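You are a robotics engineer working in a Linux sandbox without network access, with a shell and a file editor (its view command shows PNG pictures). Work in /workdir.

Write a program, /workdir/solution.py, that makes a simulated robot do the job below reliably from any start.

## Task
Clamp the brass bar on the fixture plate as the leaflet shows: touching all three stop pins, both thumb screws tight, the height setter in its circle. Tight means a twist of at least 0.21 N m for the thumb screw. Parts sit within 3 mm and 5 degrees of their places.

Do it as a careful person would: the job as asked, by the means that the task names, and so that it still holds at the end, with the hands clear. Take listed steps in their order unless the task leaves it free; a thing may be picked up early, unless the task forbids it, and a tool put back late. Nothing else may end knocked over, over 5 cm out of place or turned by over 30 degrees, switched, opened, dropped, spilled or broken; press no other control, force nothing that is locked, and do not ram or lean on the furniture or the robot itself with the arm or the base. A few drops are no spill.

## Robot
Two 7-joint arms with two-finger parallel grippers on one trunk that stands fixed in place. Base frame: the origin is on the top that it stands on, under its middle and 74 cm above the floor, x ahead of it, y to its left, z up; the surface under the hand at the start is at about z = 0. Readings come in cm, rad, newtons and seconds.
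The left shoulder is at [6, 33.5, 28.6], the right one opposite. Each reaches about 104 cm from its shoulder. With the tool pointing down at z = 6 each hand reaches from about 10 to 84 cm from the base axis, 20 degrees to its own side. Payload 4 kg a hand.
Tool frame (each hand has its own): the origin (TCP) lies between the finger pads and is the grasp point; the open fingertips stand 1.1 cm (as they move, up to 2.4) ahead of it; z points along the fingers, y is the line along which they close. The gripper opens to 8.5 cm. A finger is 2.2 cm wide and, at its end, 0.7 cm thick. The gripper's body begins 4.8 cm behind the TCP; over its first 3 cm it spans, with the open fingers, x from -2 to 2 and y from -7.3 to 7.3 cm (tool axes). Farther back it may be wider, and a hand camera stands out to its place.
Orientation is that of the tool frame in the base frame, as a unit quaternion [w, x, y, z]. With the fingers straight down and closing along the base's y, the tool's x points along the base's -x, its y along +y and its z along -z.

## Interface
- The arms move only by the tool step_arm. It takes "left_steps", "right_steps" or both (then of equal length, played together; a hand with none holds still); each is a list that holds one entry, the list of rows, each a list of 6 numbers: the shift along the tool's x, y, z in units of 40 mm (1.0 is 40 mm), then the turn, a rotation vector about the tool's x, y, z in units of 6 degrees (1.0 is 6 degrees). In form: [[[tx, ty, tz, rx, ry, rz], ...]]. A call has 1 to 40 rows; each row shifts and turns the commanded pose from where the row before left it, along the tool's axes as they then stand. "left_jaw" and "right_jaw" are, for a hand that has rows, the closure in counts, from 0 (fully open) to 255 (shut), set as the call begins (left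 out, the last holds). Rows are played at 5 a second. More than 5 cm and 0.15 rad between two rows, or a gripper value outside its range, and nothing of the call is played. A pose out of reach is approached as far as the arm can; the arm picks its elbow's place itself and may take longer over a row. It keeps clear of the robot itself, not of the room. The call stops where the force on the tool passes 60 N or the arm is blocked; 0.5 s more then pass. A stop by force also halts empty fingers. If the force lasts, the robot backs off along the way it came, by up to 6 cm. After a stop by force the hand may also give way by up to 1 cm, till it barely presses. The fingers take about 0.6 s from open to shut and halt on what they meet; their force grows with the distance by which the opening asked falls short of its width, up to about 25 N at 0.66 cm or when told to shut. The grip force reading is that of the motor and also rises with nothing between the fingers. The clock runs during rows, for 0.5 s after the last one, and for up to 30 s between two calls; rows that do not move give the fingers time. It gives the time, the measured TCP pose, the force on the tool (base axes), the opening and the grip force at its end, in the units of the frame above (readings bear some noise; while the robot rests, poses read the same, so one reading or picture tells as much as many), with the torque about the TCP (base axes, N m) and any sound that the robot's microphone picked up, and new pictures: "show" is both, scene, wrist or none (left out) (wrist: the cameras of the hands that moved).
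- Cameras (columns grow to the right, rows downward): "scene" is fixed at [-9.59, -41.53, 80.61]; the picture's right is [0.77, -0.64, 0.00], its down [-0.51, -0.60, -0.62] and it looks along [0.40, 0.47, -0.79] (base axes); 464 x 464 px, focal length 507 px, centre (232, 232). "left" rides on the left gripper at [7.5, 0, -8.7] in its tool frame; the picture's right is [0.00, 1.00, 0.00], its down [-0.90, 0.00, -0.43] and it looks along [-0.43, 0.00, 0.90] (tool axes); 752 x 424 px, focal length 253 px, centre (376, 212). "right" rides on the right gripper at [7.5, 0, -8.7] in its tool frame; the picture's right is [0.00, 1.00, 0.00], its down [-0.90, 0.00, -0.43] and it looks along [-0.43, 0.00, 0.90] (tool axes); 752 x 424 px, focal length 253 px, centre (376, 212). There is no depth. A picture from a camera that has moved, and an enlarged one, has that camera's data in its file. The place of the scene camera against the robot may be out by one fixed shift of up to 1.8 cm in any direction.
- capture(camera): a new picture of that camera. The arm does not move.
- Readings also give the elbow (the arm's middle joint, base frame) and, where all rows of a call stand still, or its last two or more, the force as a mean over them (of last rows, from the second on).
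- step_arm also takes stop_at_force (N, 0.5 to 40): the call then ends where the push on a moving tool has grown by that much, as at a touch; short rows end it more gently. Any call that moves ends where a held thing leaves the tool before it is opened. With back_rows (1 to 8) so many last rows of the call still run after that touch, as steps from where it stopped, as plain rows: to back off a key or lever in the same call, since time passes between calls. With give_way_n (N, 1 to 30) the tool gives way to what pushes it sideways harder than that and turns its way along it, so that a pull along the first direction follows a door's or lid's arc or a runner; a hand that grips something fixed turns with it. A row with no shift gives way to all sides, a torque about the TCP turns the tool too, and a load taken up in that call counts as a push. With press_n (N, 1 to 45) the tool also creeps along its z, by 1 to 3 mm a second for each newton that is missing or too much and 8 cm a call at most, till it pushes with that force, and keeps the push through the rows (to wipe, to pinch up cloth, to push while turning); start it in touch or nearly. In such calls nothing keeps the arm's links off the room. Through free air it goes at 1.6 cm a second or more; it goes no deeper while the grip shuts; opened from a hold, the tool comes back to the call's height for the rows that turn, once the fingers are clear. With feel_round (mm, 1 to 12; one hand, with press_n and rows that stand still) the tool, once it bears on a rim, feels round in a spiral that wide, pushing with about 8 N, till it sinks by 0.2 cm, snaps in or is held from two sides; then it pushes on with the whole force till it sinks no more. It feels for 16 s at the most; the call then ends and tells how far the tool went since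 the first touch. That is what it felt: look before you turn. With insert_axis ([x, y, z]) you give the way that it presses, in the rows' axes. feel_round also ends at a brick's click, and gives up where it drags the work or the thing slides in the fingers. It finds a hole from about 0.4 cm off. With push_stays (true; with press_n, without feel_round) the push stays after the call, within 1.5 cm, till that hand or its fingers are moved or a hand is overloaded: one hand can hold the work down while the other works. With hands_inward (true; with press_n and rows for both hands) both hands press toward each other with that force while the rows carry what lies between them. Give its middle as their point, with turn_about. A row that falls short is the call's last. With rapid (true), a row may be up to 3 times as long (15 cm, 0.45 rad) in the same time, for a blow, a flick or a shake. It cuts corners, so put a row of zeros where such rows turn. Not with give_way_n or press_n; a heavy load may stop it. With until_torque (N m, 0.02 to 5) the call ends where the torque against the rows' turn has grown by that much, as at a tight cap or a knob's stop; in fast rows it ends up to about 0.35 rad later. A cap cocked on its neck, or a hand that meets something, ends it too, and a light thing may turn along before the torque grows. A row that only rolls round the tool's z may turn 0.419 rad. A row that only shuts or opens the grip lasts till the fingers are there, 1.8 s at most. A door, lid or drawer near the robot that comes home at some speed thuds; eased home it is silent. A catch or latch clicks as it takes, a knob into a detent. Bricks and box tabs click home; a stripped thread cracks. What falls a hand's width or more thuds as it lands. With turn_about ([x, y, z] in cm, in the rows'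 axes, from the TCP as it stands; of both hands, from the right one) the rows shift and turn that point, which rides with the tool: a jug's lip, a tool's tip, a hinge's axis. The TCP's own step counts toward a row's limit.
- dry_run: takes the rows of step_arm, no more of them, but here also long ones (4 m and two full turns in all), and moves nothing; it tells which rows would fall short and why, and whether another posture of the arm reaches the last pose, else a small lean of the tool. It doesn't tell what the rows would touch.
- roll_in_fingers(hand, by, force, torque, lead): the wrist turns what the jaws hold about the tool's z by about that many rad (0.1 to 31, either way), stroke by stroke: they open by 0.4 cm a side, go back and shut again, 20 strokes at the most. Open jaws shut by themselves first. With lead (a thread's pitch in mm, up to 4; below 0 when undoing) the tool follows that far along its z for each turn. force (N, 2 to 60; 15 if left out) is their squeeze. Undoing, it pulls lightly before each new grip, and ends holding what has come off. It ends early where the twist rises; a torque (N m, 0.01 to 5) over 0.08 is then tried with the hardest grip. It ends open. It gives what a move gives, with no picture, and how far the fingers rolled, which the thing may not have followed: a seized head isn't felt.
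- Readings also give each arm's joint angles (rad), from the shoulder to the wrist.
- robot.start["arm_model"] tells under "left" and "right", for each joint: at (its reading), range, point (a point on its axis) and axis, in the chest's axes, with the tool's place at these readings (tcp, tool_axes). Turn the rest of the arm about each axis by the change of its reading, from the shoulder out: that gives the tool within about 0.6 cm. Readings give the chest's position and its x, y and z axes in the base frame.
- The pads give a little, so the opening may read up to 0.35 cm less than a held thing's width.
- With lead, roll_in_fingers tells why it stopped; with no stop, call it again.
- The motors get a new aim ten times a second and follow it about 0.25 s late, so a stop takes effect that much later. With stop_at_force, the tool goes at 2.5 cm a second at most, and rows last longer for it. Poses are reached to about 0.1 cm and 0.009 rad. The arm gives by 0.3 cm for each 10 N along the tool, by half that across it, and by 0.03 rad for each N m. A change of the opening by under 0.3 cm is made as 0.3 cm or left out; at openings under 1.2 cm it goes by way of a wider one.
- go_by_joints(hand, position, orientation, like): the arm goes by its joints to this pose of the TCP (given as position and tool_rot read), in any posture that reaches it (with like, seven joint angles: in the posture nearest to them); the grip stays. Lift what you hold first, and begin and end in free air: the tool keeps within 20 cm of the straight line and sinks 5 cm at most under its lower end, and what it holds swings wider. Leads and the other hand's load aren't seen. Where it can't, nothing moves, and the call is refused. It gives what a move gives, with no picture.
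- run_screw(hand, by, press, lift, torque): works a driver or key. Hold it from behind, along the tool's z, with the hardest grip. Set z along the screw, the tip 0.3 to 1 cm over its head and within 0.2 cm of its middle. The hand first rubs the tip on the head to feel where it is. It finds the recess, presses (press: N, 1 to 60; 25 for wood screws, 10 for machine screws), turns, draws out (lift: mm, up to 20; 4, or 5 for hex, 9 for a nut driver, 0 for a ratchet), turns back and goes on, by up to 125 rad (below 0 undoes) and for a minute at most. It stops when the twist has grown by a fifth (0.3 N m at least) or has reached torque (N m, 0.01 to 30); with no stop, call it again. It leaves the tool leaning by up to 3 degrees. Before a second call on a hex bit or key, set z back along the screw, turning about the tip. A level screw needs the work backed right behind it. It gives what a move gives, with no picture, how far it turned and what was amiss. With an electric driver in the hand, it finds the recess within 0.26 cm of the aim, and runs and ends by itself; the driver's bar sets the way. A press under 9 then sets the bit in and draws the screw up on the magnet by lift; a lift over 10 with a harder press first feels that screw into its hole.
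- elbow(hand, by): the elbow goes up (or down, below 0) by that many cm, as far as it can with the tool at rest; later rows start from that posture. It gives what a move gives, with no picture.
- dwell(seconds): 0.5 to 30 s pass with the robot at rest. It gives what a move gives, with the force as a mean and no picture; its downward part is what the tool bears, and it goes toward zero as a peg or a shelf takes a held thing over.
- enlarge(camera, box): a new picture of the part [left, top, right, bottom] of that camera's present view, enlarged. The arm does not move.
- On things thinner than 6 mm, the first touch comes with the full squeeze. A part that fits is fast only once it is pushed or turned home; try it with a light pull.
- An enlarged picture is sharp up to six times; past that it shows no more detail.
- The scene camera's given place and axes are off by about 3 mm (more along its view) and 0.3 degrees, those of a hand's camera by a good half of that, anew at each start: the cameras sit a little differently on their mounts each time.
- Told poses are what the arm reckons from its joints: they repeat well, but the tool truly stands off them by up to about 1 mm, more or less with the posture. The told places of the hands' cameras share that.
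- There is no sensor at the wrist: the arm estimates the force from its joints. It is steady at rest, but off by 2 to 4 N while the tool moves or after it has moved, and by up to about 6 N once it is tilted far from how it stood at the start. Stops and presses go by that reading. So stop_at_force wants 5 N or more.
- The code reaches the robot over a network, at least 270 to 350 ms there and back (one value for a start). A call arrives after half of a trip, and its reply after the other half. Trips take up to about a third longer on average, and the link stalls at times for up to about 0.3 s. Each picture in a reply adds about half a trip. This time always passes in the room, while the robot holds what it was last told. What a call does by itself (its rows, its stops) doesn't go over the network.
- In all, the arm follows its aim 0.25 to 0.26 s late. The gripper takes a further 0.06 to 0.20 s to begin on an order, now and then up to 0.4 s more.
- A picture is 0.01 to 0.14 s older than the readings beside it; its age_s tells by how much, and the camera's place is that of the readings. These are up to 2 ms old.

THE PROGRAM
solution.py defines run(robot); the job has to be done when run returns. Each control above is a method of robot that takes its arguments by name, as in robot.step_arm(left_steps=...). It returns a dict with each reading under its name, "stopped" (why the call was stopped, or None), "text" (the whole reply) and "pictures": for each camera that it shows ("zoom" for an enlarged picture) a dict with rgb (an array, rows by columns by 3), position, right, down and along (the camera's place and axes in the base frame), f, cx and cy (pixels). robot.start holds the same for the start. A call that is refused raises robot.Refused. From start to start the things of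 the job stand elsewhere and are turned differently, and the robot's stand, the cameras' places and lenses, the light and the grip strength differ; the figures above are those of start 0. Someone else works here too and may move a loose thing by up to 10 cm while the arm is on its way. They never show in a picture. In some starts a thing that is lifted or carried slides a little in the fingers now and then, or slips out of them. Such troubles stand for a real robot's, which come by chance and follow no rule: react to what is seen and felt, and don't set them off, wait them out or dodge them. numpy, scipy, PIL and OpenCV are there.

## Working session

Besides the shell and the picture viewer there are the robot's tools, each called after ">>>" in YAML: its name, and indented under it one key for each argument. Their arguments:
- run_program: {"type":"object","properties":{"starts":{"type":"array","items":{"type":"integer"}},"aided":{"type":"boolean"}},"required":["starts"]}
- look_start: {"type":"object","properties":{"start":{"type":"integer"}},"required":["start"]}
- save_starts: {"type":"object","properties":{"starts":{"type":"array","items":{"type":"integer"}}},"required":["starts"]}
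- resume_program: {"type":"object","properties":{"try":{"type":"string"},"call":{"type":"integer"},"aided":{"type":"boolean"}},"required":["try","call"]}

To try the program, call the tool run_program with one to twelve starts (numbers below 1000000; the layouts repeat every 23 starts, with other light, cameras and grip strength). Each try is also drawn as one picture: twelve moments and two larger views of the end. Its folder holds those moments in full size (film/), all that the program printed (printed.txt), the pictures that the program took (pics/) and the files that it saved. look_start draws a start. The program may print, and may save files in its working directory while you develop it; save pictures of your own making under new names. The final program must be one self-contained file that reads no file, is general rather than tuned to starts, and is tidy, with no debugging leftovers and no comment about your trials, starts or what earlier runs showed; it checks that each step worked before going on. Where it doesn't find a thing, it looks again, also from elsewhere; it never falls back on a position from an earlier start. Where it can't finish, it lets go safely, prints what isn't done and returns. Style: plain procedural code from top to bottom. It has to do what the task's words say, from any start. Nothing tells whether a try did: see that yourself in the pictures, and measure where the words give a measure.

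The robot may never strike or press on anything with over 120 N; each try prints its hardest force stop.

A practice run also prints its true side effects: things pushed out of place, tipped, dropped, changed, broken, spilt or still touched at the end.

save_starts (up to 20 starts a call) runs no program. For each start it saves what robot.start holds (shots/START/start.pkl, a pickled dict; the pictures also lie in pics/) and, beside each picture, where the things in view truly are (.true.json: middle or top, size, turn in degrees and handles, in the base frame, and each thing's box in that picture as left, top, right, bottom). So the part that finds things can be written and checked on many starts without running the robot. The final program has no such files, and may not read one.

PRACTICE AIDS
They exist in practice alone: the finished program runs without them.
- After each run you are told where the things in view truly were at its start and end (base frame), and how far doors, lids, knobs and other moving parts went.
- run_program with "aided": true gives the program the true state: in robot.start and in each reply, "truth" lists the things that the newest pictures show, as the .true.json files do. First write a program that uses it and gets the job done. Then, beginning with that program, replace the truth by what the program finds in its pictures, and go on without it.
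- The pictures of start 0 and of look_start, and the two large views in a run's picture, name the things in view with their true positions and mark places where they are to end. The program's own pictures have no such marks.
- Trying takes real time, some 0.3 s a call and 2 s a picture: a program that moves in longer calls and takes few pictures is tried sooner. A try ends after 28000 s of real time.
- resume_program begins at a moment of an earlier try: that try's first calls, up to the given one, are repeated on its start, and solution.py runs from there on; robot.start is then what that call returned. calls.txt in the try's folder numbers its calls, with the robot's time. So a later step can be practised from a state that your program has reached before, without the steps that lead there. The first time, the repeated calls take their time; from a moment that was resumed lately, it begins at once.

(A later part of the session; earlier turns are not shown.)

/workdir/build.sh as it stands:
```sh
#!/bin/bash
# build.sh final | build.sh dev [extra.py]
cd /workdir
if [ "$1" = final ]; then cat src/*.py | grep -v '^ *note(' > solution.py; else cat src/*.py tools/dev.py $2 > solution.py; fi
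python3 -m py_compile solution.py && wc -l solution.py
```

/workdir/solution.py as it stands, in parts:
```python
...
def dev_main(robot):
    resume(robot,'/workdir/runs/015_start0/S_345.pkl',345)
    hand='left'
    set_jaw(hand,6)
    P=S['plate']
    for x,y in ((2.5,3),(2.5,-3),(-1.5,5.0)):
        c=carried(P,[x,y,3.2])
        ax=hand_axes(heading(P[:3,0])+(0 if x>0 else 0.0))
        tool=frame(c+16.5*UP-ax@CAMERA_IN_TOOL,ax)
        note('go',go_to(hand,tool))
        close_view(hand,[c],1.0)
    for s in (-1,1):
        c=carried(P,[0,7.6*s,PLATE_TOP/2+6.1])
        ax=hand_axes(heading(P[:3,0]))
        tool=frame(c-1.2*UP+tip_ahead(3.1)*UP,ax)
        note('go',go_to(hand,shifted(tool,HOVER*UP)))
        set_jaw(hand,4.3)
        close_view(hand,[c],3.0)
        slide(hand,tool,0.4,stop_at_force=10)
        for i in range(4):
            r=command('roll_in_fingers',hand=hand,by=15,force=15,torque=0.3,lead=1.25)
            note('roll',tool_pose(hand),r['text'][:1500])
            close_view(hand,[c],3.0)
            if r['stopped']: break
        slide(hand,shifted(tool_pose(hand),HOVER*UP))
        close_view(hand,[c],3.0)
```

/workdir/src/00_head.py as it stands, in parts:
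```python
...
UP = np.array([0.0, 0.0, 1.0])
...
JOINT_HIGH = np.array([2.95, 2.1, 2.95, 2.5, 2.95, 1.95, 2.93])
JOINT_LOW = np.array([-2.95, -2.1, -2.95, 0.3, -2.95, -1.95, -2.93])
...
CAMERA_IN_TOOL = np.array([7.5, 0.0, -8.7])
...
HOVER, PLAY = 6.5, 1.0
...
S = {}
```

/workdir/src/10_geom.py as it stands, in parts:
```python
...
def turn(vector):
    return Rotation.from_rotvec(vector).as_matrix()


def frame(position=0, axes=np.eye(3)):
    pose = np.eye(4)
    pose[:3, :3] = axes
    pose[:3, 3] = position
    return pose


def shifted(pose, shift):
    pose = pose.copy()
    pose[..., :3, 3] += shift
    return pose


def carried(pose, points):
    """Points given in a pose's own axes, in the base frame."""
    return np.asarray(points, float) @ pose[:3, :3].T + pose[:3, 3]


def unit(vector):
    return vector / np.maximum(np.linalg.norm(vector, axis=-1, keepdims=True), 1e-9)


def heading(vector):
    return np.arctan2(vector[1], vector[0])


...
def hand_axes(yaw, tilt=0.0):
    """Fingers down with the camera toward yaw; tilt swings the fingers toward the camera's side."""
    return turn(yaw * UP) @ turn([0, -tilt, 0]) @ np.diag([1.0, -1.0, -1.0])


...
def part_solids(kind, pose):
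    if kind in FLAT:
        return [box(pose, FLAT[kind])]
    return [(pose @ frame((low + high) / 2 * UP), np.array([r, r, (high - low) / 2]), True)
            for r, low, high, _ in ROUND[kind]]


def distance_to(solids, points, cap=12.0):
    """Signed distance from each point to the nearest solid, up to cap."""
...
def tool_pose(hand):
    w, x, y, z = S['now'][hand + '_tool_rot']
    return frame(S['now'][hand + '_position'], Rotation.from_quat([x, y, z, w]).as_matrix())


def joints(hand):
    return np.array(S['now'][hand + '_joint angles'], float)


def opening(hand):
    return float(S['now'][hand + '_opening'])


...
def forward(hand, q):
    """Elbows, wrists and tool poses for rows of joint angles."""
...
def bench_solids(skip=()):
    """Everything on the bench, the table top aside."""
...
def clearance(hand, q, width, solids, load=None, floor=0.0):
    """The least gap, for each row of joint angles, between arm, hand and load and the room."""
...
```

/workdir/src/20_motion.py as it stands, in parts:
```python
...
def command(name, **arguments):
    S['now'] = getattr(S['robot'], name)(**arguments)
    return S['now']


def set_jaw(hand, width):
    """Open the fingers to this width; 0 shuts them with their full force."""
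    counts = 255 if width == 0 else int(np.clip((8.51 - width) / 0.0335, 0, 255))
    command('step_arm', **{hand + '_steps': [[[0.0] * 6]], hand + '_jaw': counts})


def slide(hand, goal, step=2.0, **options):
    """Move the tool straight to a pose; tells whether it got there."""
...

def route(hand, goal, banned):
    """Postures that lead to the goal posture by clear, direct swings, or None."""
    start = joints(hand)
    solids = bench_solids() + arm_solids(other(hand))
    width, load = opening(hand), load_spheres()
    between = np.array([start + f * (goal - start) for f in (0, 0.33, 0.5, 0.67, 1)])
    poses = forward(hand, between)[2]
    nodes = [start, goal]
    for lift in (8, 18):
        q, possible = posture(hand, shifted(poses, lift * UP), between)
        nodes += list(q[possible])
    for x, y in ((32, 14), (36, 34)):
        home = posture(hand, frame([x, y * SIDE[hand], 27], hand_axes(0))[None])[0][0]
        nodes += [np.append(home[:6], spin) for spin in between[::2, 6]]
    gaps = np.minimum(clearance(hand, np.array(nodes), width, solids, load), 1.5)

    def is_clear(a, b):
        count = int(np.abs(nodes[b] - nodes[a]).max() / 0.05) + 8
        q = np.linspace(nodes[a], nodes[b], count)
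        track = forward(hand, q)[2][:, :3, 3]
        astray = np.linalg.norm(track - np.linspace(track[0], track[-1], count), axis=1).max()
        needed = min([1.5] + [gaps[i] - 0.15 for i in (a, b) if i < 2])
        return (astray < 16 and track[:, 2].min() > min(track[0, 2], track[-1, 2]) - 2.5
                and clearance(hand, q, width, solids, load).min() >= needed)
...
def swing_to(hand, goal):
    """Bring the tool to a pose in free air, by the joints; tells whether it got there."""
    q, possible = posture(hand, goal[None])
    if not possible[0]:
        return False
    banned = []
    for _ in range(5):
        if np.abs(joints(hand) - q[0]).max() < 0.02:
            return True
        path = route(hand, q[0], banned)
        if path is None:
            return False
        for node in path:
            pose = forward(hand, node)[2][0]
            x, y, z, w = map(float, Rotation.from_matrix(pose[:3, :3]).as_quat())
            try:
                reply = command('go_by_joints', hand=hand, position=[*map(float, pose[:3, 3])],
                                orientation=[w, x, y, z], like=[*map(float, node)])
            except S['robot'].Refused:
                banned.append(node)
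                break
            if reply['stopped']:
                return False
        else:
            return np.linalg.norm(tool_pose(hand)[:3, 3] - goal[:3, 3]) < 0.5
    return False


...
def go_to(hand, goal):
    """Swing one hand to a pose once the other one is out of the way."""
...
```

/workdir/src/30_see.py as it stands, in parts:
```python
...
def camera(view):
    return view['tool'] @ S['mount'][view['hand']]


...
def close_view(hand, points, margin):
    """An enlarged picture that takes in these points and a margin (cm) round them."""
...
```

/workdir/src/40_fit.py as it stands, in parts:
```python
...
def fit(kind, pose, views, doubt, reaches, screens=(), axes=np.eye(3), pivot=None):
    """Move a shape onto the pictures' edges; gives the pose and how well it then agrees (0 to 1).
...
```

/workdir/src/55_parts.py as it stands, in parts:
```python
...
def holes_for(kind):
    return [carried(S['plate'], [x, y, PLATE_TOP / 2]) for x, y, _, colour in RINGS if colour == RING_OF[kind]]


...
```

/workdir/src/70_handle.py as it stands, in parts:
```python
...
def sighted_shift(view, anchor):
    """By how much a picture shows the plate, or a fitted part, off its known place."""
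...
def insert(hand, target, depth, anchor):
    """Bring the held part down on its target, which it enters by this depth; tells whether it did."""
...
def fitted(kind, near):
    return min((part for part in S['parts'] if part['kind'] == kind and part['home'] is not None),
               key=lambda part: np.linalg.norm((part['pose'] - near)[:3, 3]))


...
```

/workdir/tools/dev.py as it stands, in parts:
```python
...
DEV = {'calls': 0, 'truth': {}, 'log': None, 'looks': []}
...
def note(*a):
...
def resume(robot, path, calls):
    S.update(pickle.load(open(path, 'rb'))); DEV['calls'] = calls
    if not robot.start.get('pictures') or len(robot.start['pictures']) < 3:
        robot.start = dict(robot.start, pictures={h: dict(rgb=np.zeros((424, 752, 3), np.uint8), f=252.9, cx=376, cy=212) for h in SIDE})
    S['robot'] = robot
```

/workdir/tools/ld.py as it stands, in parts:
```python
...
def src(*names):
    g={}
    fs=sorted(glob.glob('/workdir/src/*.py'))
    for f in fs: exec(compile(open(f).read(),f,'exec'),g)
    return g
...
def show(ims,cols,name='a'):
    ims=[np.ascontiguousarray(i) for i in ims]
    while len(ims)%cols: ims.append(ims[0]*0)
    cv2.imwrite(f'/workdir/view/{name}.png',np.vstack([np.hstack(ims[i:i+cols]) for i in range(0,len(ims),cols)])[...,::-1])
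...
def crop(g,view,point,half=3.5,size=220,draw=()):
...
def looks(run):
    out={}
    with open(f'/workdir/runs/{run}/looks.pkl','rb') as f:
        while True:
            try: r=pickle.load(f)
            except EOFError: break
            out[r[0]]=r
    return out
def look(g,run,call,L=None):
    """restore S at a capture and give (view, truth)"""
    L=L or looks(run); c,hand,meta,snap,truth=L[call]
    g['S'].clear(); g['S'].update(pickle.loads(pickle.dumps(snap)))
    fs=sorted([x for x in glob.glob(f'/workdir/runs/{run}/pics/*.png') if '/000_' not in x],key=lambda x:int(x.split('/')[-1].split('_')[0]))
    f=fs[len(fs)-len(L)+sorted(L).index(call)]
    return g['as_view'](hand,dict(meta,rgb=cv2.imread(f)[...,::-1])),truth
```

View /workdir/view/a.png

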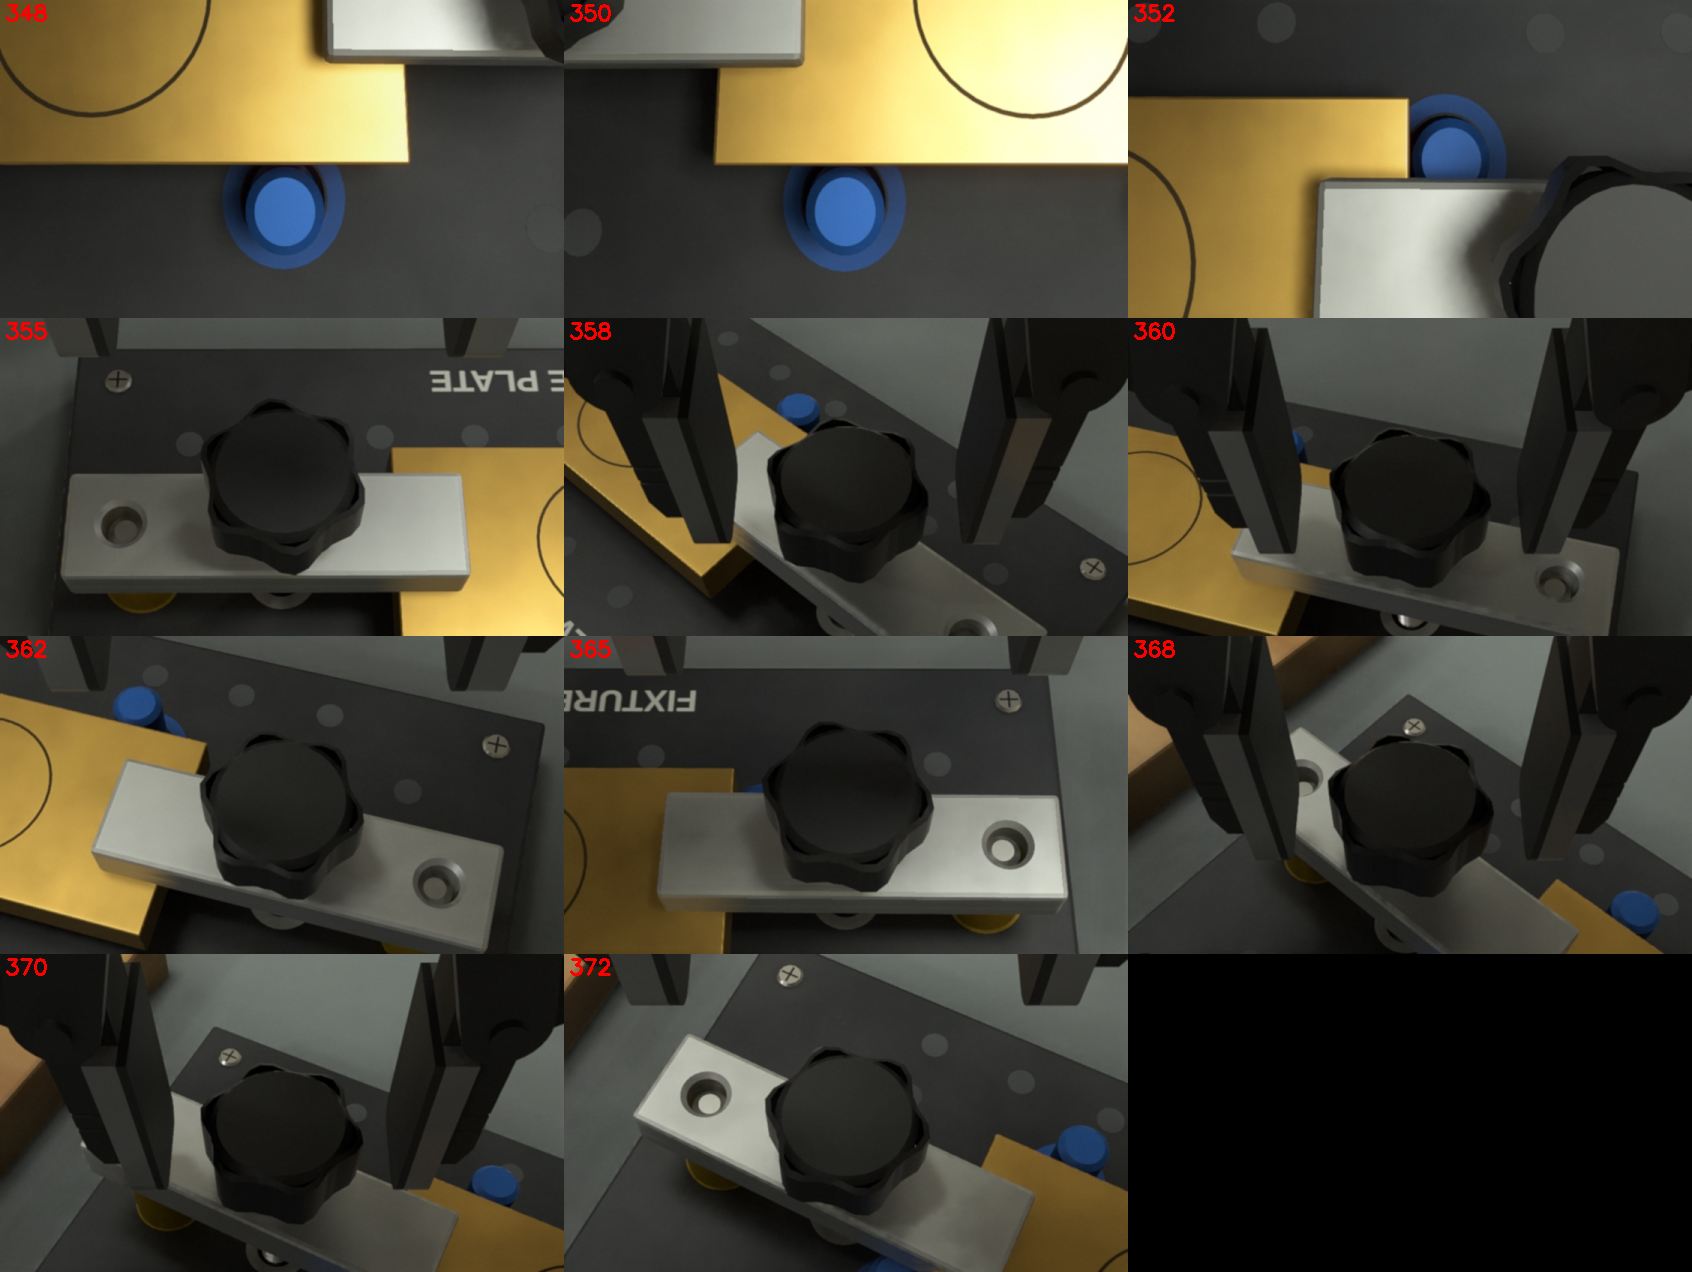

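```bash
cd /workdir && cat > /tmp/r3.py <<'EOF'
import sys; sys.path.insert(0,'/workdir/tools')
from ld import *
g=src(); g['note']=lambda *a:None; globals().update(g)
run='016_start0'
L=looks(run)
ims=[]
for c,p in zip((348,350,352),((2.9,3),(2.9,-3),(-1.5,5.4))):
    v,t=look(g,run,c,L); im=crop(g,v,carried(S['plate'],[*p,3.1]),1.2,560); ims.append((255*(im/255.)**.6).astype(np.uint8))
    print(camera(v)[:3,3], carried(S['plate'],[*p,3.1]))
show(ims,3)
EOF
python3 /tmp/r3.py
```

```text
[28.54628766  7.07708973 20.66694807] [28.94528044  6.99879769  4.13103612]
[28.56642692  0.96490307 20.65705515] [28.96805834  0.99884092  4.13102995]
[24.49639238  9.04945082 20.67683627] [24.53620099  9.3820766   4.13104042]
```

View /workdir/view/a.png

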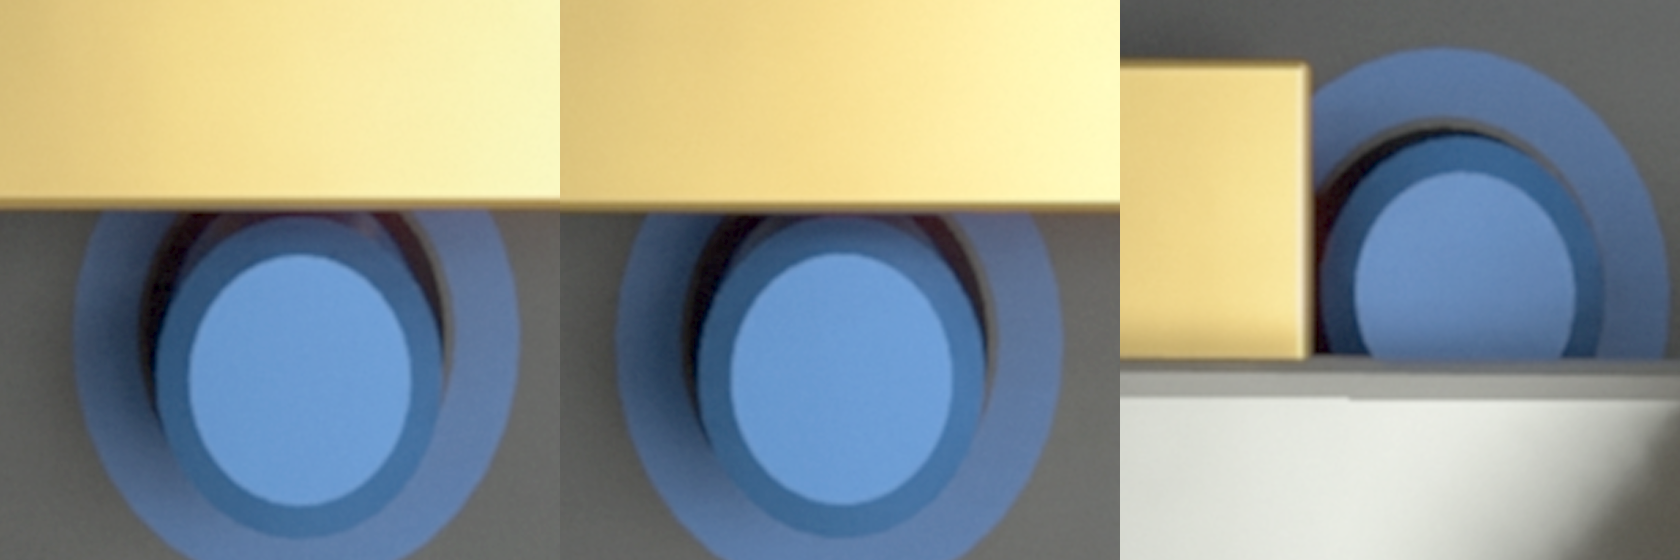

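```bash
cd /workdir && cat > /tmp/x1.py <<'EOF'
def dev_main(robot):
    resume(robot,'/workdir/runs/015_start0/S_345.pkl',360)
    hand='left'
    set_jaw(hand,4.5)
    c=carried(S['plate'],[0,-7.6,6.5])
    def look(tag):
        close_view(hand,[c],3.0)
        note(tag,[(t['centre'],t['yaw']) for t in DEV['last'] if 'screw' in t['name'] or 'bar' in t['name']],tool_pose(hand),S['now'][hand+'_ft_torque'],opening(hand),S['now'].get('sound'))
    look('begin')
    set_jaw(hand,0)
    look('shut')
    for i in range(8):
        command('step_arm',left_steps=[[[0,0,0,0,0,0.25],[0]*6,[0]*6]])
        look('turn')
    set_jaw(hand,4.5)
    look('open')
    for t in (0.3,0.45,0.6,0.9,1.3):
        r=command('roll_in_fingers',hand=hand,by=2,force=15,torque=t,lead=1.25)
        note('roll',t,[l for l in r['text'].split('\n') if not l.startswith(('left','right','chest'))])
        look('after')
    note(list(r))
EOF
./build.sh dev /tmp/x1.py; grep -n "roll" runs/016_start0/calls.txt
```

```text
1582 solution.py
357:357 909.8 s roll_in_fingers
359:359 967.1 s roll_in_fingers
367:367 1047.0 s roll_in_fingers
369:369 1105.6 s roll_in_fingers
```

>>> resume_program:
  try: "016_start0"
  call: 360
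  aided: true

```text
start 0: the program ran to its end; ended at 1089 s after 32 calls; force stops 0; side effects: none; picture: runs/017_start0/film.png
truly, at the start (base frame, cm): rest button middle [18.8, 21.4, 1.1], turned 131.0 degrees; stop pin middle [15.9, 7.4, 1.8], turned 129.0 degrees; rest button middle [35.8, 4.4, 0.7], turned 79.0 degrees; stop pin middle [35.9, 14.6, 1.8], turned 34.0 degrees; rest button middle [40.9, 9.9, 1.1], turned 30.0 degrees; stop pin middle [40.0, 16.9, 1.8], turned 1.0 degrees; brass bar middle [22.3, -18.2, 0.6], turned -97.0 degrees; heel post middle [32.2, 18.6, 2.1], turned -118.0 degrees; clamp strap middle [12.5, 1.1, 0.6], turned 44.0 degrees; heel post middle [35.8, 0.5, 2.1], turned 142.0 degrees; clamp strap middle [38.2, -18.5, 0.6], turned 23.0 degrees; height setter middle [8.5, -21.8, 1.0], turned 27.0 degrees; thumb screw middle [37.6, -6.1, 1.6], turned 140.0 degrees; thumb screw middle [8.3, -9.8, 1.6], turned 72.0 degrees; clamping leaflet middle [55.9, 6.6, 13.3], turned -96.0 degrees
truly, at the end (base frame, cm): stop pin middle [24.5, 9.6, 2.3], turned -156.0 degrees; stop pin middle [29.1, 7.0, 2.3], turned -24.0 degrees; stop pin middle [29.1, 1.0, 2.3], turned 16.0 degrees; brass bar middle [26.0, 3.9, 3.6], turned -90.0 degrees; heel post middle [26.0, -7.0, 2.9], turned -85.0 degrees; clamp strap middle [25.9, 11.9, 4.8], turned 89.0 degrees; heel post middle [26.0, 15.0, 2.9], turned 143.0 degrees; clamp strap middle [25.9, -3.9, 4.8], turned -88.0 degrees; height setter middle [8.5, -21.8, 1.0], turned 27.0 degrees; thumb screw middle [26.0, -3.6, 4.5], turned 67.0 degrees; thumb screw middle [26.0, 11.6, 5.0], turned -100.0 degrees; clamping leaflet middle [55.9, 6.6, 13.3], turned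 -96.0 degrees
```

```bash
cd /workdir && cut -c1-400 runs/017_start0/log.txt
```

```text
 362  968.8 begin [[[26.10 4.00 3.60] -90.00] [[26.00 -3.60 4.50] 91.00] [[26.00 11.60 5.00] -100.00]] (26.06,-3.60,8.73 t179 y-164) [0.17 0.15 -0.07] 4.60 None
 364  971.4 shut [[[26.10 4.00 3.60] -90.00] [[26.00 -3.60 4.50] 91.00] [[26.00 11.60 5.00] -100.00]] (26.06,-3.60,8.73 t179 y-164) [0.15 0.15 -0.06] 3.00 None
 366  973.6 turn [[[26.10 4.00 3.60] -90.00] [[26.00 -3.60 4.50] 90.00] [[26.00 11.60 5.00] -100.00]] (26.06,-3.60,8.73 t179 y-166) [-0.03 0.13 0.21] 3.00 None
 368  975.7 turn [[[26.10 4.00 3.60] -90.00] [[26.00 -3.60 4.50] 88.00] [[26.00 11.60 5.00] -100.00]] (26.07,-3.59,8.73 t179 y-167) [-0.10 0.17 0.35] 3.00 None
 370  977.9 turn [[[26.10 4.00 3.60] -90.00] [[26.00 -3.60 4.50] 87.00] [[26.00 11.60 5.00] -100.00]] (26.07,-3.59,8.73 t180 y-169) [-0.11 0.20 0.42] 3.04 None
 372  980.0 turn [[[26.10 4.00 3.60] -90.00] [[26.00 -3.60 4.50] 86.00] [[26.00 11.60 5.00] -100.00]] (26.07,-3.59,8.72 t180 y-170) [0.02 0.06 0.31] 3.04 None
 374  982.1 turn [[[26.00 4.00 3.60] -90.00] [[26.00 -3.60 4.50] 85.00] [[26.00 11.60 5.00] -100.00]] (26.07,-3.58,8.72 t180 y-171) [0.00 0.09 0.35] 3.04 None
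 376  984.3 turn [[[26.00 4.00 3.60] -90.00] [[26.00 -3.60 4.50] 84.00] [[26.00 11.60 5.00] -100.00]] (26.08,-3.59,8.72 t179 y-173) [-0.02 0.43 0.32] 3.04 None
 378  986.3 turn [[[26.00 4.00 3.60] -90.00] [[26.00 -3.60 4.50] 83.00] [[26.00 11.60 5.00] -100.00]] (26.08,-3.59,8.72 t179 y-175) [0.12 0.31 0.42] 3.04 None
 380  988.4 turn [[[26.00 4.00 3.60] -90.00] [[26.00 -3.60 4.50] 82.00] [[26.00 11.60 5.00] -100.00]] (26.08,-3.58,8.72 t179 y-176) [0.06 0.32 0.28] 3.04 None
 382  990.3 open [[[26.00 4.00 3.60] -90.00] [[26.00 -3.60 4.50] 82.00] [[26.00 11.60 5.00] -100.00]] (26.08,-3.58,8.72 t179 y-177) [0.01 0.25 -0.04] 4.52 None
 383  990.3   stopped roll_in_fingers the twist at the wrist rose to the torque asked for
 383 1003.1 roll 0.30 [time_s: 1003.1 fingers rolled: 0.035 strokes: 2 stopped: the twist at the wrist rose to the torque asked for]
 384 1003.1 after [[[26.00 4.00 3.60] -90.00] [[26.00 -3.60 4.50] 78.00] [[26.00 11.60 5.00] -100.00]] (26.10,-3.56,8.70 t180 y-178) [-0.04 0.17 0.11] 4.52 None
 385 1021.9 roll 0.45 [time_s: 1021.9 fingers rolled: 2.007 strokes: 3]
 386 1021.9 after [[[26.00 3.90 3.60] -90.00] [[26.00 -3.60 4.50] 72.00] [[26.00 11.60 5.00] -100.00]] (26.06,-3.53,8.72 t180 y129) [-0.07 0.17 0.09] 4.48 None
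 387 1046.4 roll 0.60 [time_s: 1046.4 fingers rolled: 2.007 strokes: 3]
 388 1046.4 after [[[26.00 3.90 3.60] -90.00] [[26.00 -3.60 4.50] 69.00] [[26.00 11.60 5.00] -100.00]] (26.05,-3.56,8.77 t179 y137) [0.01 0.21 -0.08] 4.64 None
 389 1072.0 roll 0.90 [time_s: 1072.0 fingers rolled: 2.007 strokes: 3]
 390 1072.0 after [[[26.00 3.90 3.60] -90.00] [[26.00 -3.60 4.50] 68.00] [[26.00 11.60 5.00] -100.00]] (26.02,-3.53,8.87 t179 y144) [0.11 0.25 -0.06] 4.64 None
 391 1087.8 roll 1.30 [time_s: 1087.8 fingers rolled: 2.007 strokes: 2]
 392 1087.8 after [[[26.00 3.90 3.60] -90.00] [[26.00 -3.60 4.50] 67.00] [[26.00 11.60 5.00] -100.00]] (26.07,-3.54,8.91 t179 y91) [-0.01 0.30 0.00] 4.56 None
 392 1087.8 [stopped text time_s left_position left_tool_rot left_contact_force left_mean force left_ft_torque left_opening left_grip_force left_joint angles left_elbow right_position right_tool_rot right_contact_force right_mean force right_ft_torque right_opening right_grip_force right_joint angles right_elbow chest position chest axes fingers rolled strokes truth pictures]
cpu 1
```

```bash
cd /workdir && cat > /tmp/x1.py <<'EOF'
def dev_main(robot):
    resume(robot,'/workdir/runs/015_start0/S_345.pkl',358)
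    hand='left'
    set_jaw(hand,4.5)
    c=carried(S['plate'],[0,-7.6,6.5])
    def look(tag):
        close_view(hand,[c],3.0)
        note(tag,[(t['centre'],t['yaw']) for t in DEV['last'] if 'screw' in t['name'] and t['centre'][1]<0],tool_pose(hand),S['now'][hand+'_ft_torque'],opening(hand),joints(hand)[6])
    r=command('roll_in_fingers',hand=hand,by=8.7,force=15,torque=0.3,lead=1.25)
    look('rolled')
    slide(hand,tool_pose(hand)@frame(0,turn([0,0,-1.2])))
    slide(hand,tool_pose(hand)@frame(0,turn([0,0,-1.2])))
    look('back')
    set_jaw(hand,0)
    look('shut')
    for i in range(30):
        command('step_arm',left_steps=[[[0,0,0,0,0,0.5]]*2+[[0]*6]*2])
        look('turn')
    set_jaw(hand,4.5)
    look('open')
EOF
./build.sh dev /tmp/x1.py
```

```text
1581 solution.py
```

>>> resume_program:
  try: "016_start0"
  call: 358
  aided: true

```text
start 0: the program ran to its end; ended at 1033 s after 70 calls; force stops 0; side effects: none; picture: runs/018_start0/film.png
truly, at the start (base frame, cm): rest button middle [18.8, 21.4, 1.1], turned 131.0 degrees; stop pin middle [15.9, 7.4, 1.8], turned 129.0 degrees; rest button middle [35.8, 4.4, 0.7], turned 79.0 degrees; stop pin middle [35.9, 14.6, 1.8], turned 34.0 degrees; rest button middle [40.9, 9.9, 1.1], turned 30.0 degrees; stop pin middle [40.0, 16.9, 1.8], turned 1.0 degrees; brass bar middle [22.3, -18.2, 0.6], turned -97.0 degrees; heel post middle [32.2, 18.6, 2.1], turned -118.0 degrees; clamp strap middle [12.5, 1.1, 0.6], turned 44.0 degrees; heel post middle [35.8, 0.5, 2.1], turned 142.0 degrees; clamp strap middle [38.2, -18.5, 0.6], turned 23.0 degrees; height setter middle [8.5, -21.8, 1.0], turned 27.0 degrees; thumb screw middle [37.6, -6.1, 1.6], turned 140.0 degrees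; thumb screw middle [8.3, -9.8, 1.6], turned 72.0 degrees; clamping leaflet middle [55.9, 6.6, 13.3], turned -96.0 degrees
truly, at the end (base frame, cm): stop pin middle [24.5, 9.6, 2.3], turned -156.0 degrees; stop pin middle [29.1, 7.0, 2.3], turned -24.0 degrees; stop pin middle [29.1, 1.0, 2.3], turned 16.0 degrees; brass bar middle [26.0, 4.0, 3.6], turned -90.0 degrees; heel post middle [26.0, -7.0, 2.9], turned -85.0 degrees; clamp strap middle [26.0, 11.9, 4.8], turned 89.0 degrees; heel post middle [26.0, 15.0, 2.9], turned 143.0 degrees; clamp strap middle [25.9, -3.9, 4.8], turned -89.0 degrees; height setter middle [8.5, -21.8, 1.0], turned 27.0 degrees; thumb screw middle [26.0, -3.6, 4.5], turned 75.0 degrees; thumb screw middle [26.0, 11.6, 5.0], turned -100.0 degrees; clamping leaflet middle [55.9, 6.6, 13.3], turned -96.0 degrees
```

```bash
cd /workdir && cut -c13-400 runs/018_start0/log.txt
```

```text
rolled [[[26.00 -3.60 4.60] -145.00]] (26.05,-3.61,8.85 t179 y83) [0.18 0.32 0.06] 4.64 2.87
back [[[26.00 -3.60 4.60] -145.00]] (26.09,-3.61,8.80 t179 y-140) [0.00 0.29 0.02] 4.64 0.89
shut [[[26.00 -3.60 4.60] -145.00]] (26.09,-3.60,8.81 t179 y-140) [0.05 0.33 0.04] 3.12 0.89
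turn [[[26.00 -3.60 4.60] -151.00]] (26.08,-3.60,8.81 t179 y-146) [0.15 0.25 0.04] 3.12 0.96
turn [[[26.00 -3.60 4.60] -157.00]] (26.08,-3.60,8.81 t179 y-152) [0.03 0.32 -0.04] 3.12 1.05
turn [[[26.00 -3.60 4.60] -163.00]] (26.08,-3.59,8.81 t179 y-158) [0.05 0.22 0.17] 3.12 1.13
turn [[[26.00 -3.60 4.60] -169.00]] (26.08,-3.59,8.80 t179 y-164) [-0.08 0.09 -0.04] 3.12 1.22
turn [[[26.00 -3.60 4.60] -175.00]] (26.08,-3.59,8.80 t179 y-170) [0.01 0.30 0.05] 3.12 1.30
turn [[[26.00 -3.60 4.60] 179.00]] (26.09,-3.59,8.80 t179 y-176) [0.12 0.23 0.17] 3.12 1.39
turn [[[26.00 -3.60 4.60] 173.00]] (26.09,-3.59,8.80 t179 y178) [-0.20 0.09 -0.10] 3.12 1.47
turn [[[26.00 -3.60 4.60] 167.00]] (26.09,-3.59,8.79 t179 y172) [0.04 0.17 -0.03] 3.12 1.56
turn [[[26.00 -3.60 4.60] 161.00]] (26.08,-3.59,8.79 t179 y166) [0.01 0.15 -0.01] 3.12 1.64
turn [[[26.00 -3.60 4.60] 155.00]] (26.08,-3.59,8.79 t179 y160) [0.05 0.20 0.10] 3.12 1.72
turn [[[26.00 -3.60 4.60] 149.00]] (26.08,-3.59,8.79 t179 y154) [-0.03 0.38 0.08] 3.12 1.81
turn [[[26.00 -3.60 4.60] 143.00]] (26.08,-3.59,8.78 t179 y148) [0.15 0.23 -0.05] 3.08 1.90
turn [[[26.00 -3.60 4.60] 137.00]] (26.08,-3.59,8.78 t179 y142) [0.20 0.22 -0.06] 3.08 1.98
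turn [[[26.00 -3.60 4.50] 131.00]] (26.07,-3.59,8.78 t179 y136) [0.13 0.24 -0.01] 3.08 2.07
turn [[[26.00 -3.60 4.50] 125.00]] (26.07,-3.60,8.77 t179 y130) [0.09 0.22 0.12] 3.08 2.16
turn [[[26.00 -3.60 4.50] 119.00]] (26.07,-3.60,8.77 t179 y124) [0.02 0.14 0.06] 3.08 2.25
turn [[[26.00 -3.60 4.50] 113.00]] (26.06,-3.59,8.77 t179 y118) [-0.04 0.11 0.17] 3.08 2.33
turn [[[26.00 -3.60 4.50] 107.00]] (26.06,-3.59,8.77 t179 y112) [-0.08 0.11 0.18] 3.08 2.42
turn [[[26.00 -3.60 4.50] 101.00]] (26.06,-3.60,8.77 t179 y106) [-0.17 0.21 0.14] 3.12 2.52
turn [[[26.00 -3.60 4.50] 95.00]] (26.05,-3.59,8.77 t179 y101) [-0.16 0.24 0.26] 3.12 2.60
turn [[[26.00 -3.60 4.50] 89.00]] (26.05,-3.58,8.77 t179 y95) [-0.04 0.23 0.25] 3.12 2.69
turn [[[26.00 -3.60 4.50] 88.00]] (26.06,-3.59,8.79 t179 y89) [-0.04 0.27 0.29] 3.12 2.78
turn [[[26.00 -3.60 4.50] 87.00]] (26.05,-3.58,8.81 t179 y82) [-0.05 0.23 0.00] 3.08 2.88
turn [[[26.00 -3.60 4.50] 87.00]] (26.05,-3.59,8.83 t179 y76) [-0.03 0.15 0.10] 3.04 2.97
turn [[[26.00 -3.60 4.50] 86.00]] (26.05,-3.57,8.85 t179 y71) [-0.15 0.30 0.38] 3.00 3.06
turn [[[26.00 -3.60 4.50] 82.00]] (26.06,-3.57,8.87 t179 y65) [-0.09 0.24 0.24] 3.04 3.05
turn [[[26.00 -3.60 4.50] 78.00]] (26.05,-3.56,8.88 t179 y59) [0.00 0.25 0.41] 3.04 3.04
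turn [[[26.00 -3.60 4.50] 76.00]] (26.02,-3.59,8.89 t179 y53) [0.06 0.24 0.42] 3.08 3.05
turn [[[26.00 -3.60 4.50] 76.00]] (26.01,-3.59,8.89 t179 y52) [0.09 0.26 0.30] 3.08 3.06
turn [[[26.00 -3.60 4.50] 75.00]] (25.98,-3.59,8.90 t179 y52) [0.13 0.33 0.24] 3.08 3.06
open [[[26.00 -3.60 4.50] 75.00]] (25.89,-3.52,8.78 t179 y52) [0.16 0.37 0.06] 4.56 3.06
```

```bash
cd /workdir && cat > /tmp/r4.py <<'EOF'
import sys; sys.path.insert(0,'/workdir/tools')
from ld import *
g=src(); g['note']=lambda *a:print(*[np.round(x,3) if isinstance(x,np.ndarray) else x for x in a]); globals().update(g)
run='016_start0'
L=looks(run)
for c,i in zip((348,350,352),range(3)):
    v,t=look(g,run,c,L)
    bar=[p for p in S['parts'] if p['kind']=='bar'][0]
    hole=holes_for('pin')[i]
    sh=sighted_shift(v,None)
    scr=bench_solids([bar])
    seen,a=fit('bar',shifted(bar['home'],sh),[v],(.2,.2,1e-3,1e-4,1e-4,.02),(.3,.2,.12,.08,.06),scr)
    d=distance_to(part_solids('bar',seen),(hole+sh+1.6*UP)[None])[0]-.6
    pin=fitted('pin',frame(hole))
    ps,pa=fit('pin',shifted(pin['home'],sh),[v],(.2,.2,1e-3,1e-4,1e-4,1e-4),(.2,.12,.08,.06),bench_solids([pin]))
    print('gap to hole',d.round(3),a,'pin shift',((ps-pin['home'])[:3,3]-sh).round(3),pa, 'gap to pin',distance_to(part_solids('bar',seen),(ps[:3,3]+1.3*UP)[None])[0]-.6)
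EOF
python3 /tmp/r4.py
```

```text
shift plate [0.052 0.07  0.   ] 0.66
gap to hole -0.035 0.6635004317340318 pin shift [-0.004  0.009 -0.   ] 0.3976739661599073 gap to pin -0.03852629231795157
shift plate [0.081 0.002 0.   ] 0.63
gap to hole -0.017 0.6074925845712554 pin shift [-0.036 -0.007 -0.   ] 0.45107120922739435 gap to pin -0.05327437269079016
shift plate [0.035 0.052 0.   ] 0.66
gap to hole 0.08 0.6815784646571699 pin shift [-0.021 -0.051 -0.   ] 0.5754192778010091 gap to pin 0.028887058506440355
```

```bash
cd /workdir && python3 - <<'EOF'
import re
s=open('src/20_motion.py').read()
s=s.replace('''def route(hand, goal, banned):
    """Postures that lead to the goal posture by clear, direct swings, or None."""''','''def route(hand, goal, banned, detours=0):
    """Postures that lead to the goal posture by clear, direct swings, or None.

    detours is how many scattered postures are tried beside the obvious ones.
    """''')
s=s.replace('''    gaps = np.minimum(clearance(hand, np.array(nodes), width, solids, load), 1.5)
''','''    if detours:
        q = np.linspace(start, goal, 400) + np.random.default_rng(0).normal(0, 0.3, (400, 7)) * [1, 1, 0, 1, 1, 1, 1]
        q = q[((q > JOINT_LOW) & (q < JOINT_HIGH)).all(1)]
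        tools = forward(hand, q)[2]
        q = q[(tools[:, 2, 3] < 40) & (tools[:, 2, 2] < -0.3) & (clearance(hand, q, width, solids, load) > 2.5)]
        nodes += list(q[::len(q) // detours + 1])
    gaps = np.minimum(clearance(hand, np.array(nodes), width, solids, load), 1.5)
''')
s=s.replace("path = route(hand, q[0], banned)\n","path = route(hand, q[0], banned) or route(hand, q[0], banned, 30)\n")
open('src/20_motion.py','w').write(s)
EOF
cat >> /tmp/r1.py <<'EOF'
import time; t=time.time(); r=route(h,q1,[],30); print(time.time()-t); print(np.round(r,2)); print(forward(h,np.array(r))[2][:,:3,3].round(1))
EOF
python3 /tmp/r1.py
cat > /tmp/x1.py <<'EOF'
def gaps(hand):
    bar=fitted('bar',S['plate']); out=[]
    for hole in holes_for('pin'):
        c=hole+0.6*unit((S['plate'][:3,3]-hole)*[1,1,0])+2.1*UP
        ax=hand_axes(heading(S['plate'][:3,0]))
        go_to(hand,frame(c+16.5*UP-ax@CAMERA_IN_TOOL,ax))
        v=close_view(hand,[c],1.5)
        sh=sighted_shift(v,None)
        seen,a=fit('bar',shifted(bar['home'],sh),[v],(.2,.2,1e-3,1e-4,1e-4,.02),(.3,.2,.12,.08,.06),bench_solids([bar]))
        out.append(float(distance_to(part_solids('bar',seen),(hole+sh+1.6*UP)[None])[0]-.6))
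    note('GAPS',np.round(out,3).tolist().__repr__(),[(t['centre'],t['yaw']) for t in DEV['last'] if 'screw' in t['name'] or 'strap' in t['name']])
def dev_main(robot):
    resume(robot,'/workdir/runs/015_start0/S_345.pkl',345)
    hand='left'
    set_jaw(hand,4.3)
    P=S['plate']
    gaps(hand)
    def work(s,z,rolls):
        c=carried(P,[0,7.6*s,z-1])
        ax=hand_axes(heading(P[:3,0]))
        tool=frame(c+0.2*UP,ax)
        go_to(hand,shifted(tool,HOVER*UP))
        v=close_view(hand,[c],4.0)
        sh=sighted_shift(v,fitted('strap',tool)); sighted_shift(v,None)
        slide(hand,shifted(tool,sh),0.4,stop_at_force=10)
        for k in rolls:
            r=command('roll_in_fingers',hand=hand,lead=1.25,**k)
            close_view(hand,[c],3.0)
            note('roll',k,r['fingers rolled'],r['strokes'],tool_pose(hand),[t['yaw'] for t in DEV['last'] if 'screw' in t['name'] and (t['centre'][1]-4)*s>0])
        slide(hand,shifted(tool_pose(hand),HOVER*UP))
        gaps(hand)
    work(1,9.1,[dict(by=31,force=15,torque=0.12)])
    work(-1,9.1,[dict(by=31,force=15,torque=0.3)])
    work(1,8.6,[dict(by=3,force=15,torque=0.3)])
    work(-1,8.6,[dict(by=0.6,force=60,torque=0.6)])
    work(1,8.6,[dict(by=0.6,force=60,torque=0.6)])
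EOF
./build.sh dev /tmp/x1.py
```

```text
(16,5) y-45 t-30 (16,4) y120 t60
[ 0.92  0.53  0.    2.18 -1.03  0.61 -0.79] [ 0.54  0.86  0.    2.43  1.47 -1.06  0.17]
None
[  3.    3.   -0.4  -2.3 -16.2 -25.5 -30.  -31.1 -29.4 -24.3 -14.5  -1.3
  -1.1   2.7   3. ]
0.3056626319885254
[[ 1.03  0.17  0.    2.35 -0.39  0.01 -0.24]
 [ 0.54  0.86  0.    2.43  1.47 -1.06  0.17]]
[[28.4  4.3 19.6]
 [16.   4.3  9.5]]
1606 solution.py
```

>>> resume_program:
  try: "015_start0"
  call: 345
  aided: true

```text
start 0: the program ran to its end; ended at 1105 s after 68 calls; force stops 0; side effects: none; picture: runs/019_start0/film.png
truly, at the start (base frame, cm): rest button middle [18.8, 21.4, 1.1], turned 131.0 degrees; stop pin middle [15.9, 7.4, 1.8], turned 129.0 degrees; rest button middle [35.8, 4.4, 0.7], turned 79.0 degrees; stop pin middle [35.9, 14.6, 1.8], turned 34.0 degrees; rest button middle [40.9, 9.9, 1.1], turned 30.0 degrees; stop pin middle [40.0, 16.9, 1.8], turned 1.0 degrees; brass bar middle [22.3, -18.2, 0.6], turned -97.0 degrees; heel post middle [32.2, 18.6, 2.1], turned -118.0 degrees; clamp strap middle [12.5, 1.1, 0.6], turned 44.0 degrees; heel post middle [35.8, 0.5, 2.1], turned 142.0 degrees; clamp strap middle [38.2, -18.5, 0.6], turned 23.0 degrees; height setter middle [8.5, -21.8, 1.0], turned 27.0 degrees; thumb screw middle [37.6, -6.1, 1.6], turned 140.0 degrees; thumb screw middle [8.3, -9.8, 1.6], turned 72.0 degrees; clamping leaflet middle [55.9, 6.6, 13.3], turned -96.0 degrees
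truly, at the end (base frame, cm): stop pin middle [24.5, 9.6, 2.3], turned -156.0 degrees; stop pin middle [29.2, 7.0, 2.3], turned -24.0 degrees; stop pin middle [29.2, 1.0, 2.3], turned 16.0 degrees; brass bar middle [26.1, 4.0, 3.6], turned -90.0 degrees; heel post middle [26.0, -7.0, 2.9], turned -86.0 degrees; clamp strap middle [26.0, 11.9, 4.8], turned 89.0 degrees; heel post middle [26.0, 15.0, 2.9], turned 143.0 degrees; clamp strap middle [26.0, -3.9, 4.8], turned -90.0 degrees; height setter middle [8.5, -21.8, 1.0], turned 27.0 degrees; thumb screw middle [26.0, -3.6, 4.7], turned 177.0 degrees; thumb screw middle [26.0, 11.6, 4.6], turned 133.0 degrees; clamping leaflet middle [55.9, 6.6, 13.3], turned -96.0 degrees
```

```bash
cd /workdir && cut -c6-300 runs/019_start0/log.txt | grep -v 'shift plate'
```

```text
 837.7 GAPS [-0.031, -0.023, 0.076] [[[26.00 11.90 4.80] 89.00] [[26.00 -3.90 4.80] -90.00] [[26.00 -3.60 5.00] 129.00] [[26.00 11.60 5.00] -100.00]]
 840.2 shift strap [0.04 0.08 0.00] 0.40
 910.4 roll {'by': 31, 'force': 15, 'torque': 0.12} 17.45 6 (26.06,11.65,8.95 t179 y80) [-22.00]
 931.0 GAPS [-0.034, -0.02, 0.074] [[[26.00 11.90 4.80] 89.00] [[26.00 -3.90 4.80] -90.00] [[26.00 -3.60 5.00] 129.00] [[26.00 11.60 4.70] -22.00]]
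 934.0 shift strap [0.01 -0.07 0.00] 0.39
1005.1 roll {'by': 31, 'force': 15, 'torque': 0.3} 17.45 6 (26.08,-3.57,8.98 t179 y80) [-148.00]
1024.4 GAPS [-0.034, -0.02, 0.07] [[[26.00 11.90 4.80] 89.00] [[26.00 -3.90 4.80] -90.00] [[26.00 -3.60 4.70] -148.00] [[26.00 11.60 4.70] -22.00]]
1027.2 shift strap [0.05 0.06 0.00] 0.41
1041.7 roll {'by': 3, 'force': 15, 'torque': 0.3} 3.00 2 (26.11,11.62,8.83 t179 y-172) [167.00]
1057.6 GAPS [-0.035, -0.021, 0.071] [[[26.00 11.90 4.80] 89.00] [[26.00 -3.90 4.80] -90.00] [[26.00 -3.60 4.70] -148.00] [[26.00 11.60 4.60] 167.00]]
1060.6 shift strap [0.01 -0.08 0.00] 0.38
1071.7 roll {'by': 0.6, 'force': 60, 'torque': 0.6} 0.59 1 (26.13,-3.59,8.89 t180 y-34) [177.00]
1080.8 GAPS [-0.036, -0.014, 0.071] [[[26.00 11.90 4.80] 89.00] [[26.00 -3.90 4.80] -90.00] [[26.00 -3.60 4.70] 177.00] [[26.00 11.60 4.60] 167.00]]
1083.4 shift strap [0.01 0.11 -0.00] 0.37
1094.4 roll {'by': 0.6, 'force': 60, 'torque': 0.6} 0.59 1 (26.05,11.63,8.87 t180 y-34) [133.00]
1104.5 GAPS [-0.033, -0.015, 0.072] [[[26.00 11.90 4.80] 89.00] [[26.00 -3.90 4.80] -90.00] [[26.00 -3.60 4.70] 177.00] [[26.00 11.60 4.60] 133.00]]
```

```bash
cd /workdir && python3 - <<'EOF'
s=open('/tmp/x1.py').read()
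s=s.replace("""        for k in rolls:
            r=command""","""        for k in rolls*(3 if rolls[0]['by']>2 else 1):
            r=command""").replace("""*s>0])
""","""*s>0])
            if r['stopped']: break
""").replace("by=31","by=15")
open('/tmp/x1.py','w').write(s)
EOF
./build.sh dev /tmp/x1.py
```

```text
1607 solution.py
```

>>> resume_program:
  try: "015_start0"
  call: 345
  aided: true

```text
start 0: the program ran to its end; ended at 1201 s after 71 calls; force stops 0; side effects: none; picture: runs/020_start0/film.png
truly, at the start (base frame, cm): rest button middle [18.8, 21.4, 1.1], turned 131.0 degrees; stop pin middle [15.9, 7.4, 1.8], turned 129.0 degrees; rest button middle [35.8, 4.4, 0.7], turned 79.0 degrees; stop pin middle [35.9, 14.6, 1.8], turned 34.0 degrees; rest button middle [40.9, 9.9, 1.1], turned 30.0 degrees; stop pin middle [40.0, 16.9, 1.8], turned 1.0 degrees; brass bar middle [22.3, -18.2, 0.6], turned -97.0 degrees; heel post middle [32.2, 18.6, 2.1], turned -118.0 degrees; clamp strap middle [12.5, 1.1, 0.6], turned 44.0 degrees; heel post middle [35.8, 0.5, 2.1], turned 142.0 degrees; clamp strap middle [38.2, -18.5, 0.6], turned 23.0 degrees; height setter middle [8.5, -21.8, 1.0], turned 27.0 degrees; thumb screw middle [37.6, -6.1, 1.6], turned 140.0 degrees; thumb screw middle [8.3, -9.8, 1.6], turned 72.0 degrees; clamping leaflet middle [55.9, 6.6, 13.3], turned -96.0 degrees
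truly, at the end (base frame, cm): stop pin middle [24.5, 9.6, 2.3], turned -156.0 degrees; stop pin middle [29.2, 7.0, 2.3], turned -24.0 degrees; stop pin middle [29.1, 1.0, 2.3], turned 16.0 degrees; brass bar middle [26.1, 4.0, 3.6], turned -90.0 degrees; heel post middle [26.0, -7.0, 2.9], turned -86.0 degrees; clamp strap middle [26.0, 11.9, 4.8], turned 90.0 degrees; heel post middle [26.0, 15.0, 2.9], turned 143.0 degrees; clamp strap middle [26.0, -3.9, 4.8], turned -89.0 degrees; height setter middle [8.5, -21.8, 1.0], turned 27.0 degrees; thumb screw middle [26.0, -3.6, 4.5], turned 76.0 degrees; thumb screw middle [26.0, 11.6, 4.5], turned -150.0 degrees; clamping leaflet middle [55.9, 6.6, 13.3], turned -96.0 degrees
```

```bash
cd /workdir && cut -c6-300 runs/020_start0/log.txt | grep -v 'shift '
```

```text
 837.8 GAPS [-0.036, -0.021, 0.072] [[[26.00 11.90 4.80] 89.00] [[26.00 -3.90 4.80] -90.00] [[26.00 -3.60 5.00] 129.00] [[26.00 11.60 5.00] -100.00]]
 908.4 roll {'by': 15, 'force': 15, 'torque': 0.12} 14.99 6 (26.08,11.63,8.91 t179 y-139) [117.00]
 908.4   stopped roll_in_fingers the twist at the wrist rose to the torque asked for
 964.5 roll {'by': 15, 'force': 15, 'torque': 0.12} 10.30 6 (26.03,11.62,8.72 t178 y-133) [-118.00]
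 978.3 GAPS [-0.028, -0.008, 0.07] [[[26.00 11.90 4.80] 89.00] [[26.00 -3.90 4.80] -90.00] [[26.00 -3.60 5.00] 129.00] [[26.00 11.60 4.50] -118.00]]
1049.6 roll {'by': 15, 'force': 15, 'torque': 0.3} 14.99 6 (26.08,-3.56,8.98 t179 y-140) [-8.00]
1049.6   stopped roll_in_fingers the twist at the wrist rose to the torque asked for
1106.7 roll {'by': 15, 'force': 15, 'torque': 0.3} 10.75 6 (26.06,-3.57,8.73 t179 y-165) [90.00]
1121.4 GAPS [-0.026, -0.006, 0.067] [[[26.00 11.90 4.80] 89.00] [[26.00 -3.90 4.80] -90.00] [[26.00 -3.60 4.50] 90.00] [[26.00 11.60 4.50] -118.00]]
1129.2   stopped roll_in_fingers the twist at the wrist rose to the torque asked for
1141.8 roll {'by': 3, 'force': 15, 'torque': 0.3} 0.04 2 (26.06,11.63,8.94 t180 y-14) [-130.00]
1150.9 GAPS [-0.026, -0.008, 0.043] [[[26.00 11.90 4.80] 89.00] [[26.00 -3.90 4.80] -90.00] [[26.00 -3.60 4.50] 90.00] [[26.00 11.60 4.50] -130.00]]
1166.1 roll {'by': 0.6, 'force': 60, 'torque': 0.6} 0.59 1 (26.06,-3.60,8.95 t180 y-34) [76.00]
1175.3 GAPS [-0.02, 0.013, 0.074] [[[26.00 11.90 4.80] 89.00] [[26.00 -3.90 4.80] -89.00] [[26.00 -3.60 4.50] 76.00] [[26.00 11.60 4.50] -130.00]]
1190.1 roll {'by': 0.6, 'force': 60, 'torque': 0.6} 0.59 1 (26.07,11.62,8.71 t180 y-34) [-150.00]
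1200.2 GAPS [-0.033, 0.005, 0.069] [[[26.00 11.90 4.80] 90.00] [[26.00 -3.90 4.80] -89.00] [[26.00 -3.60 4.50] 76.00] [[26.00 11.60 4.50] -150.00]]
```

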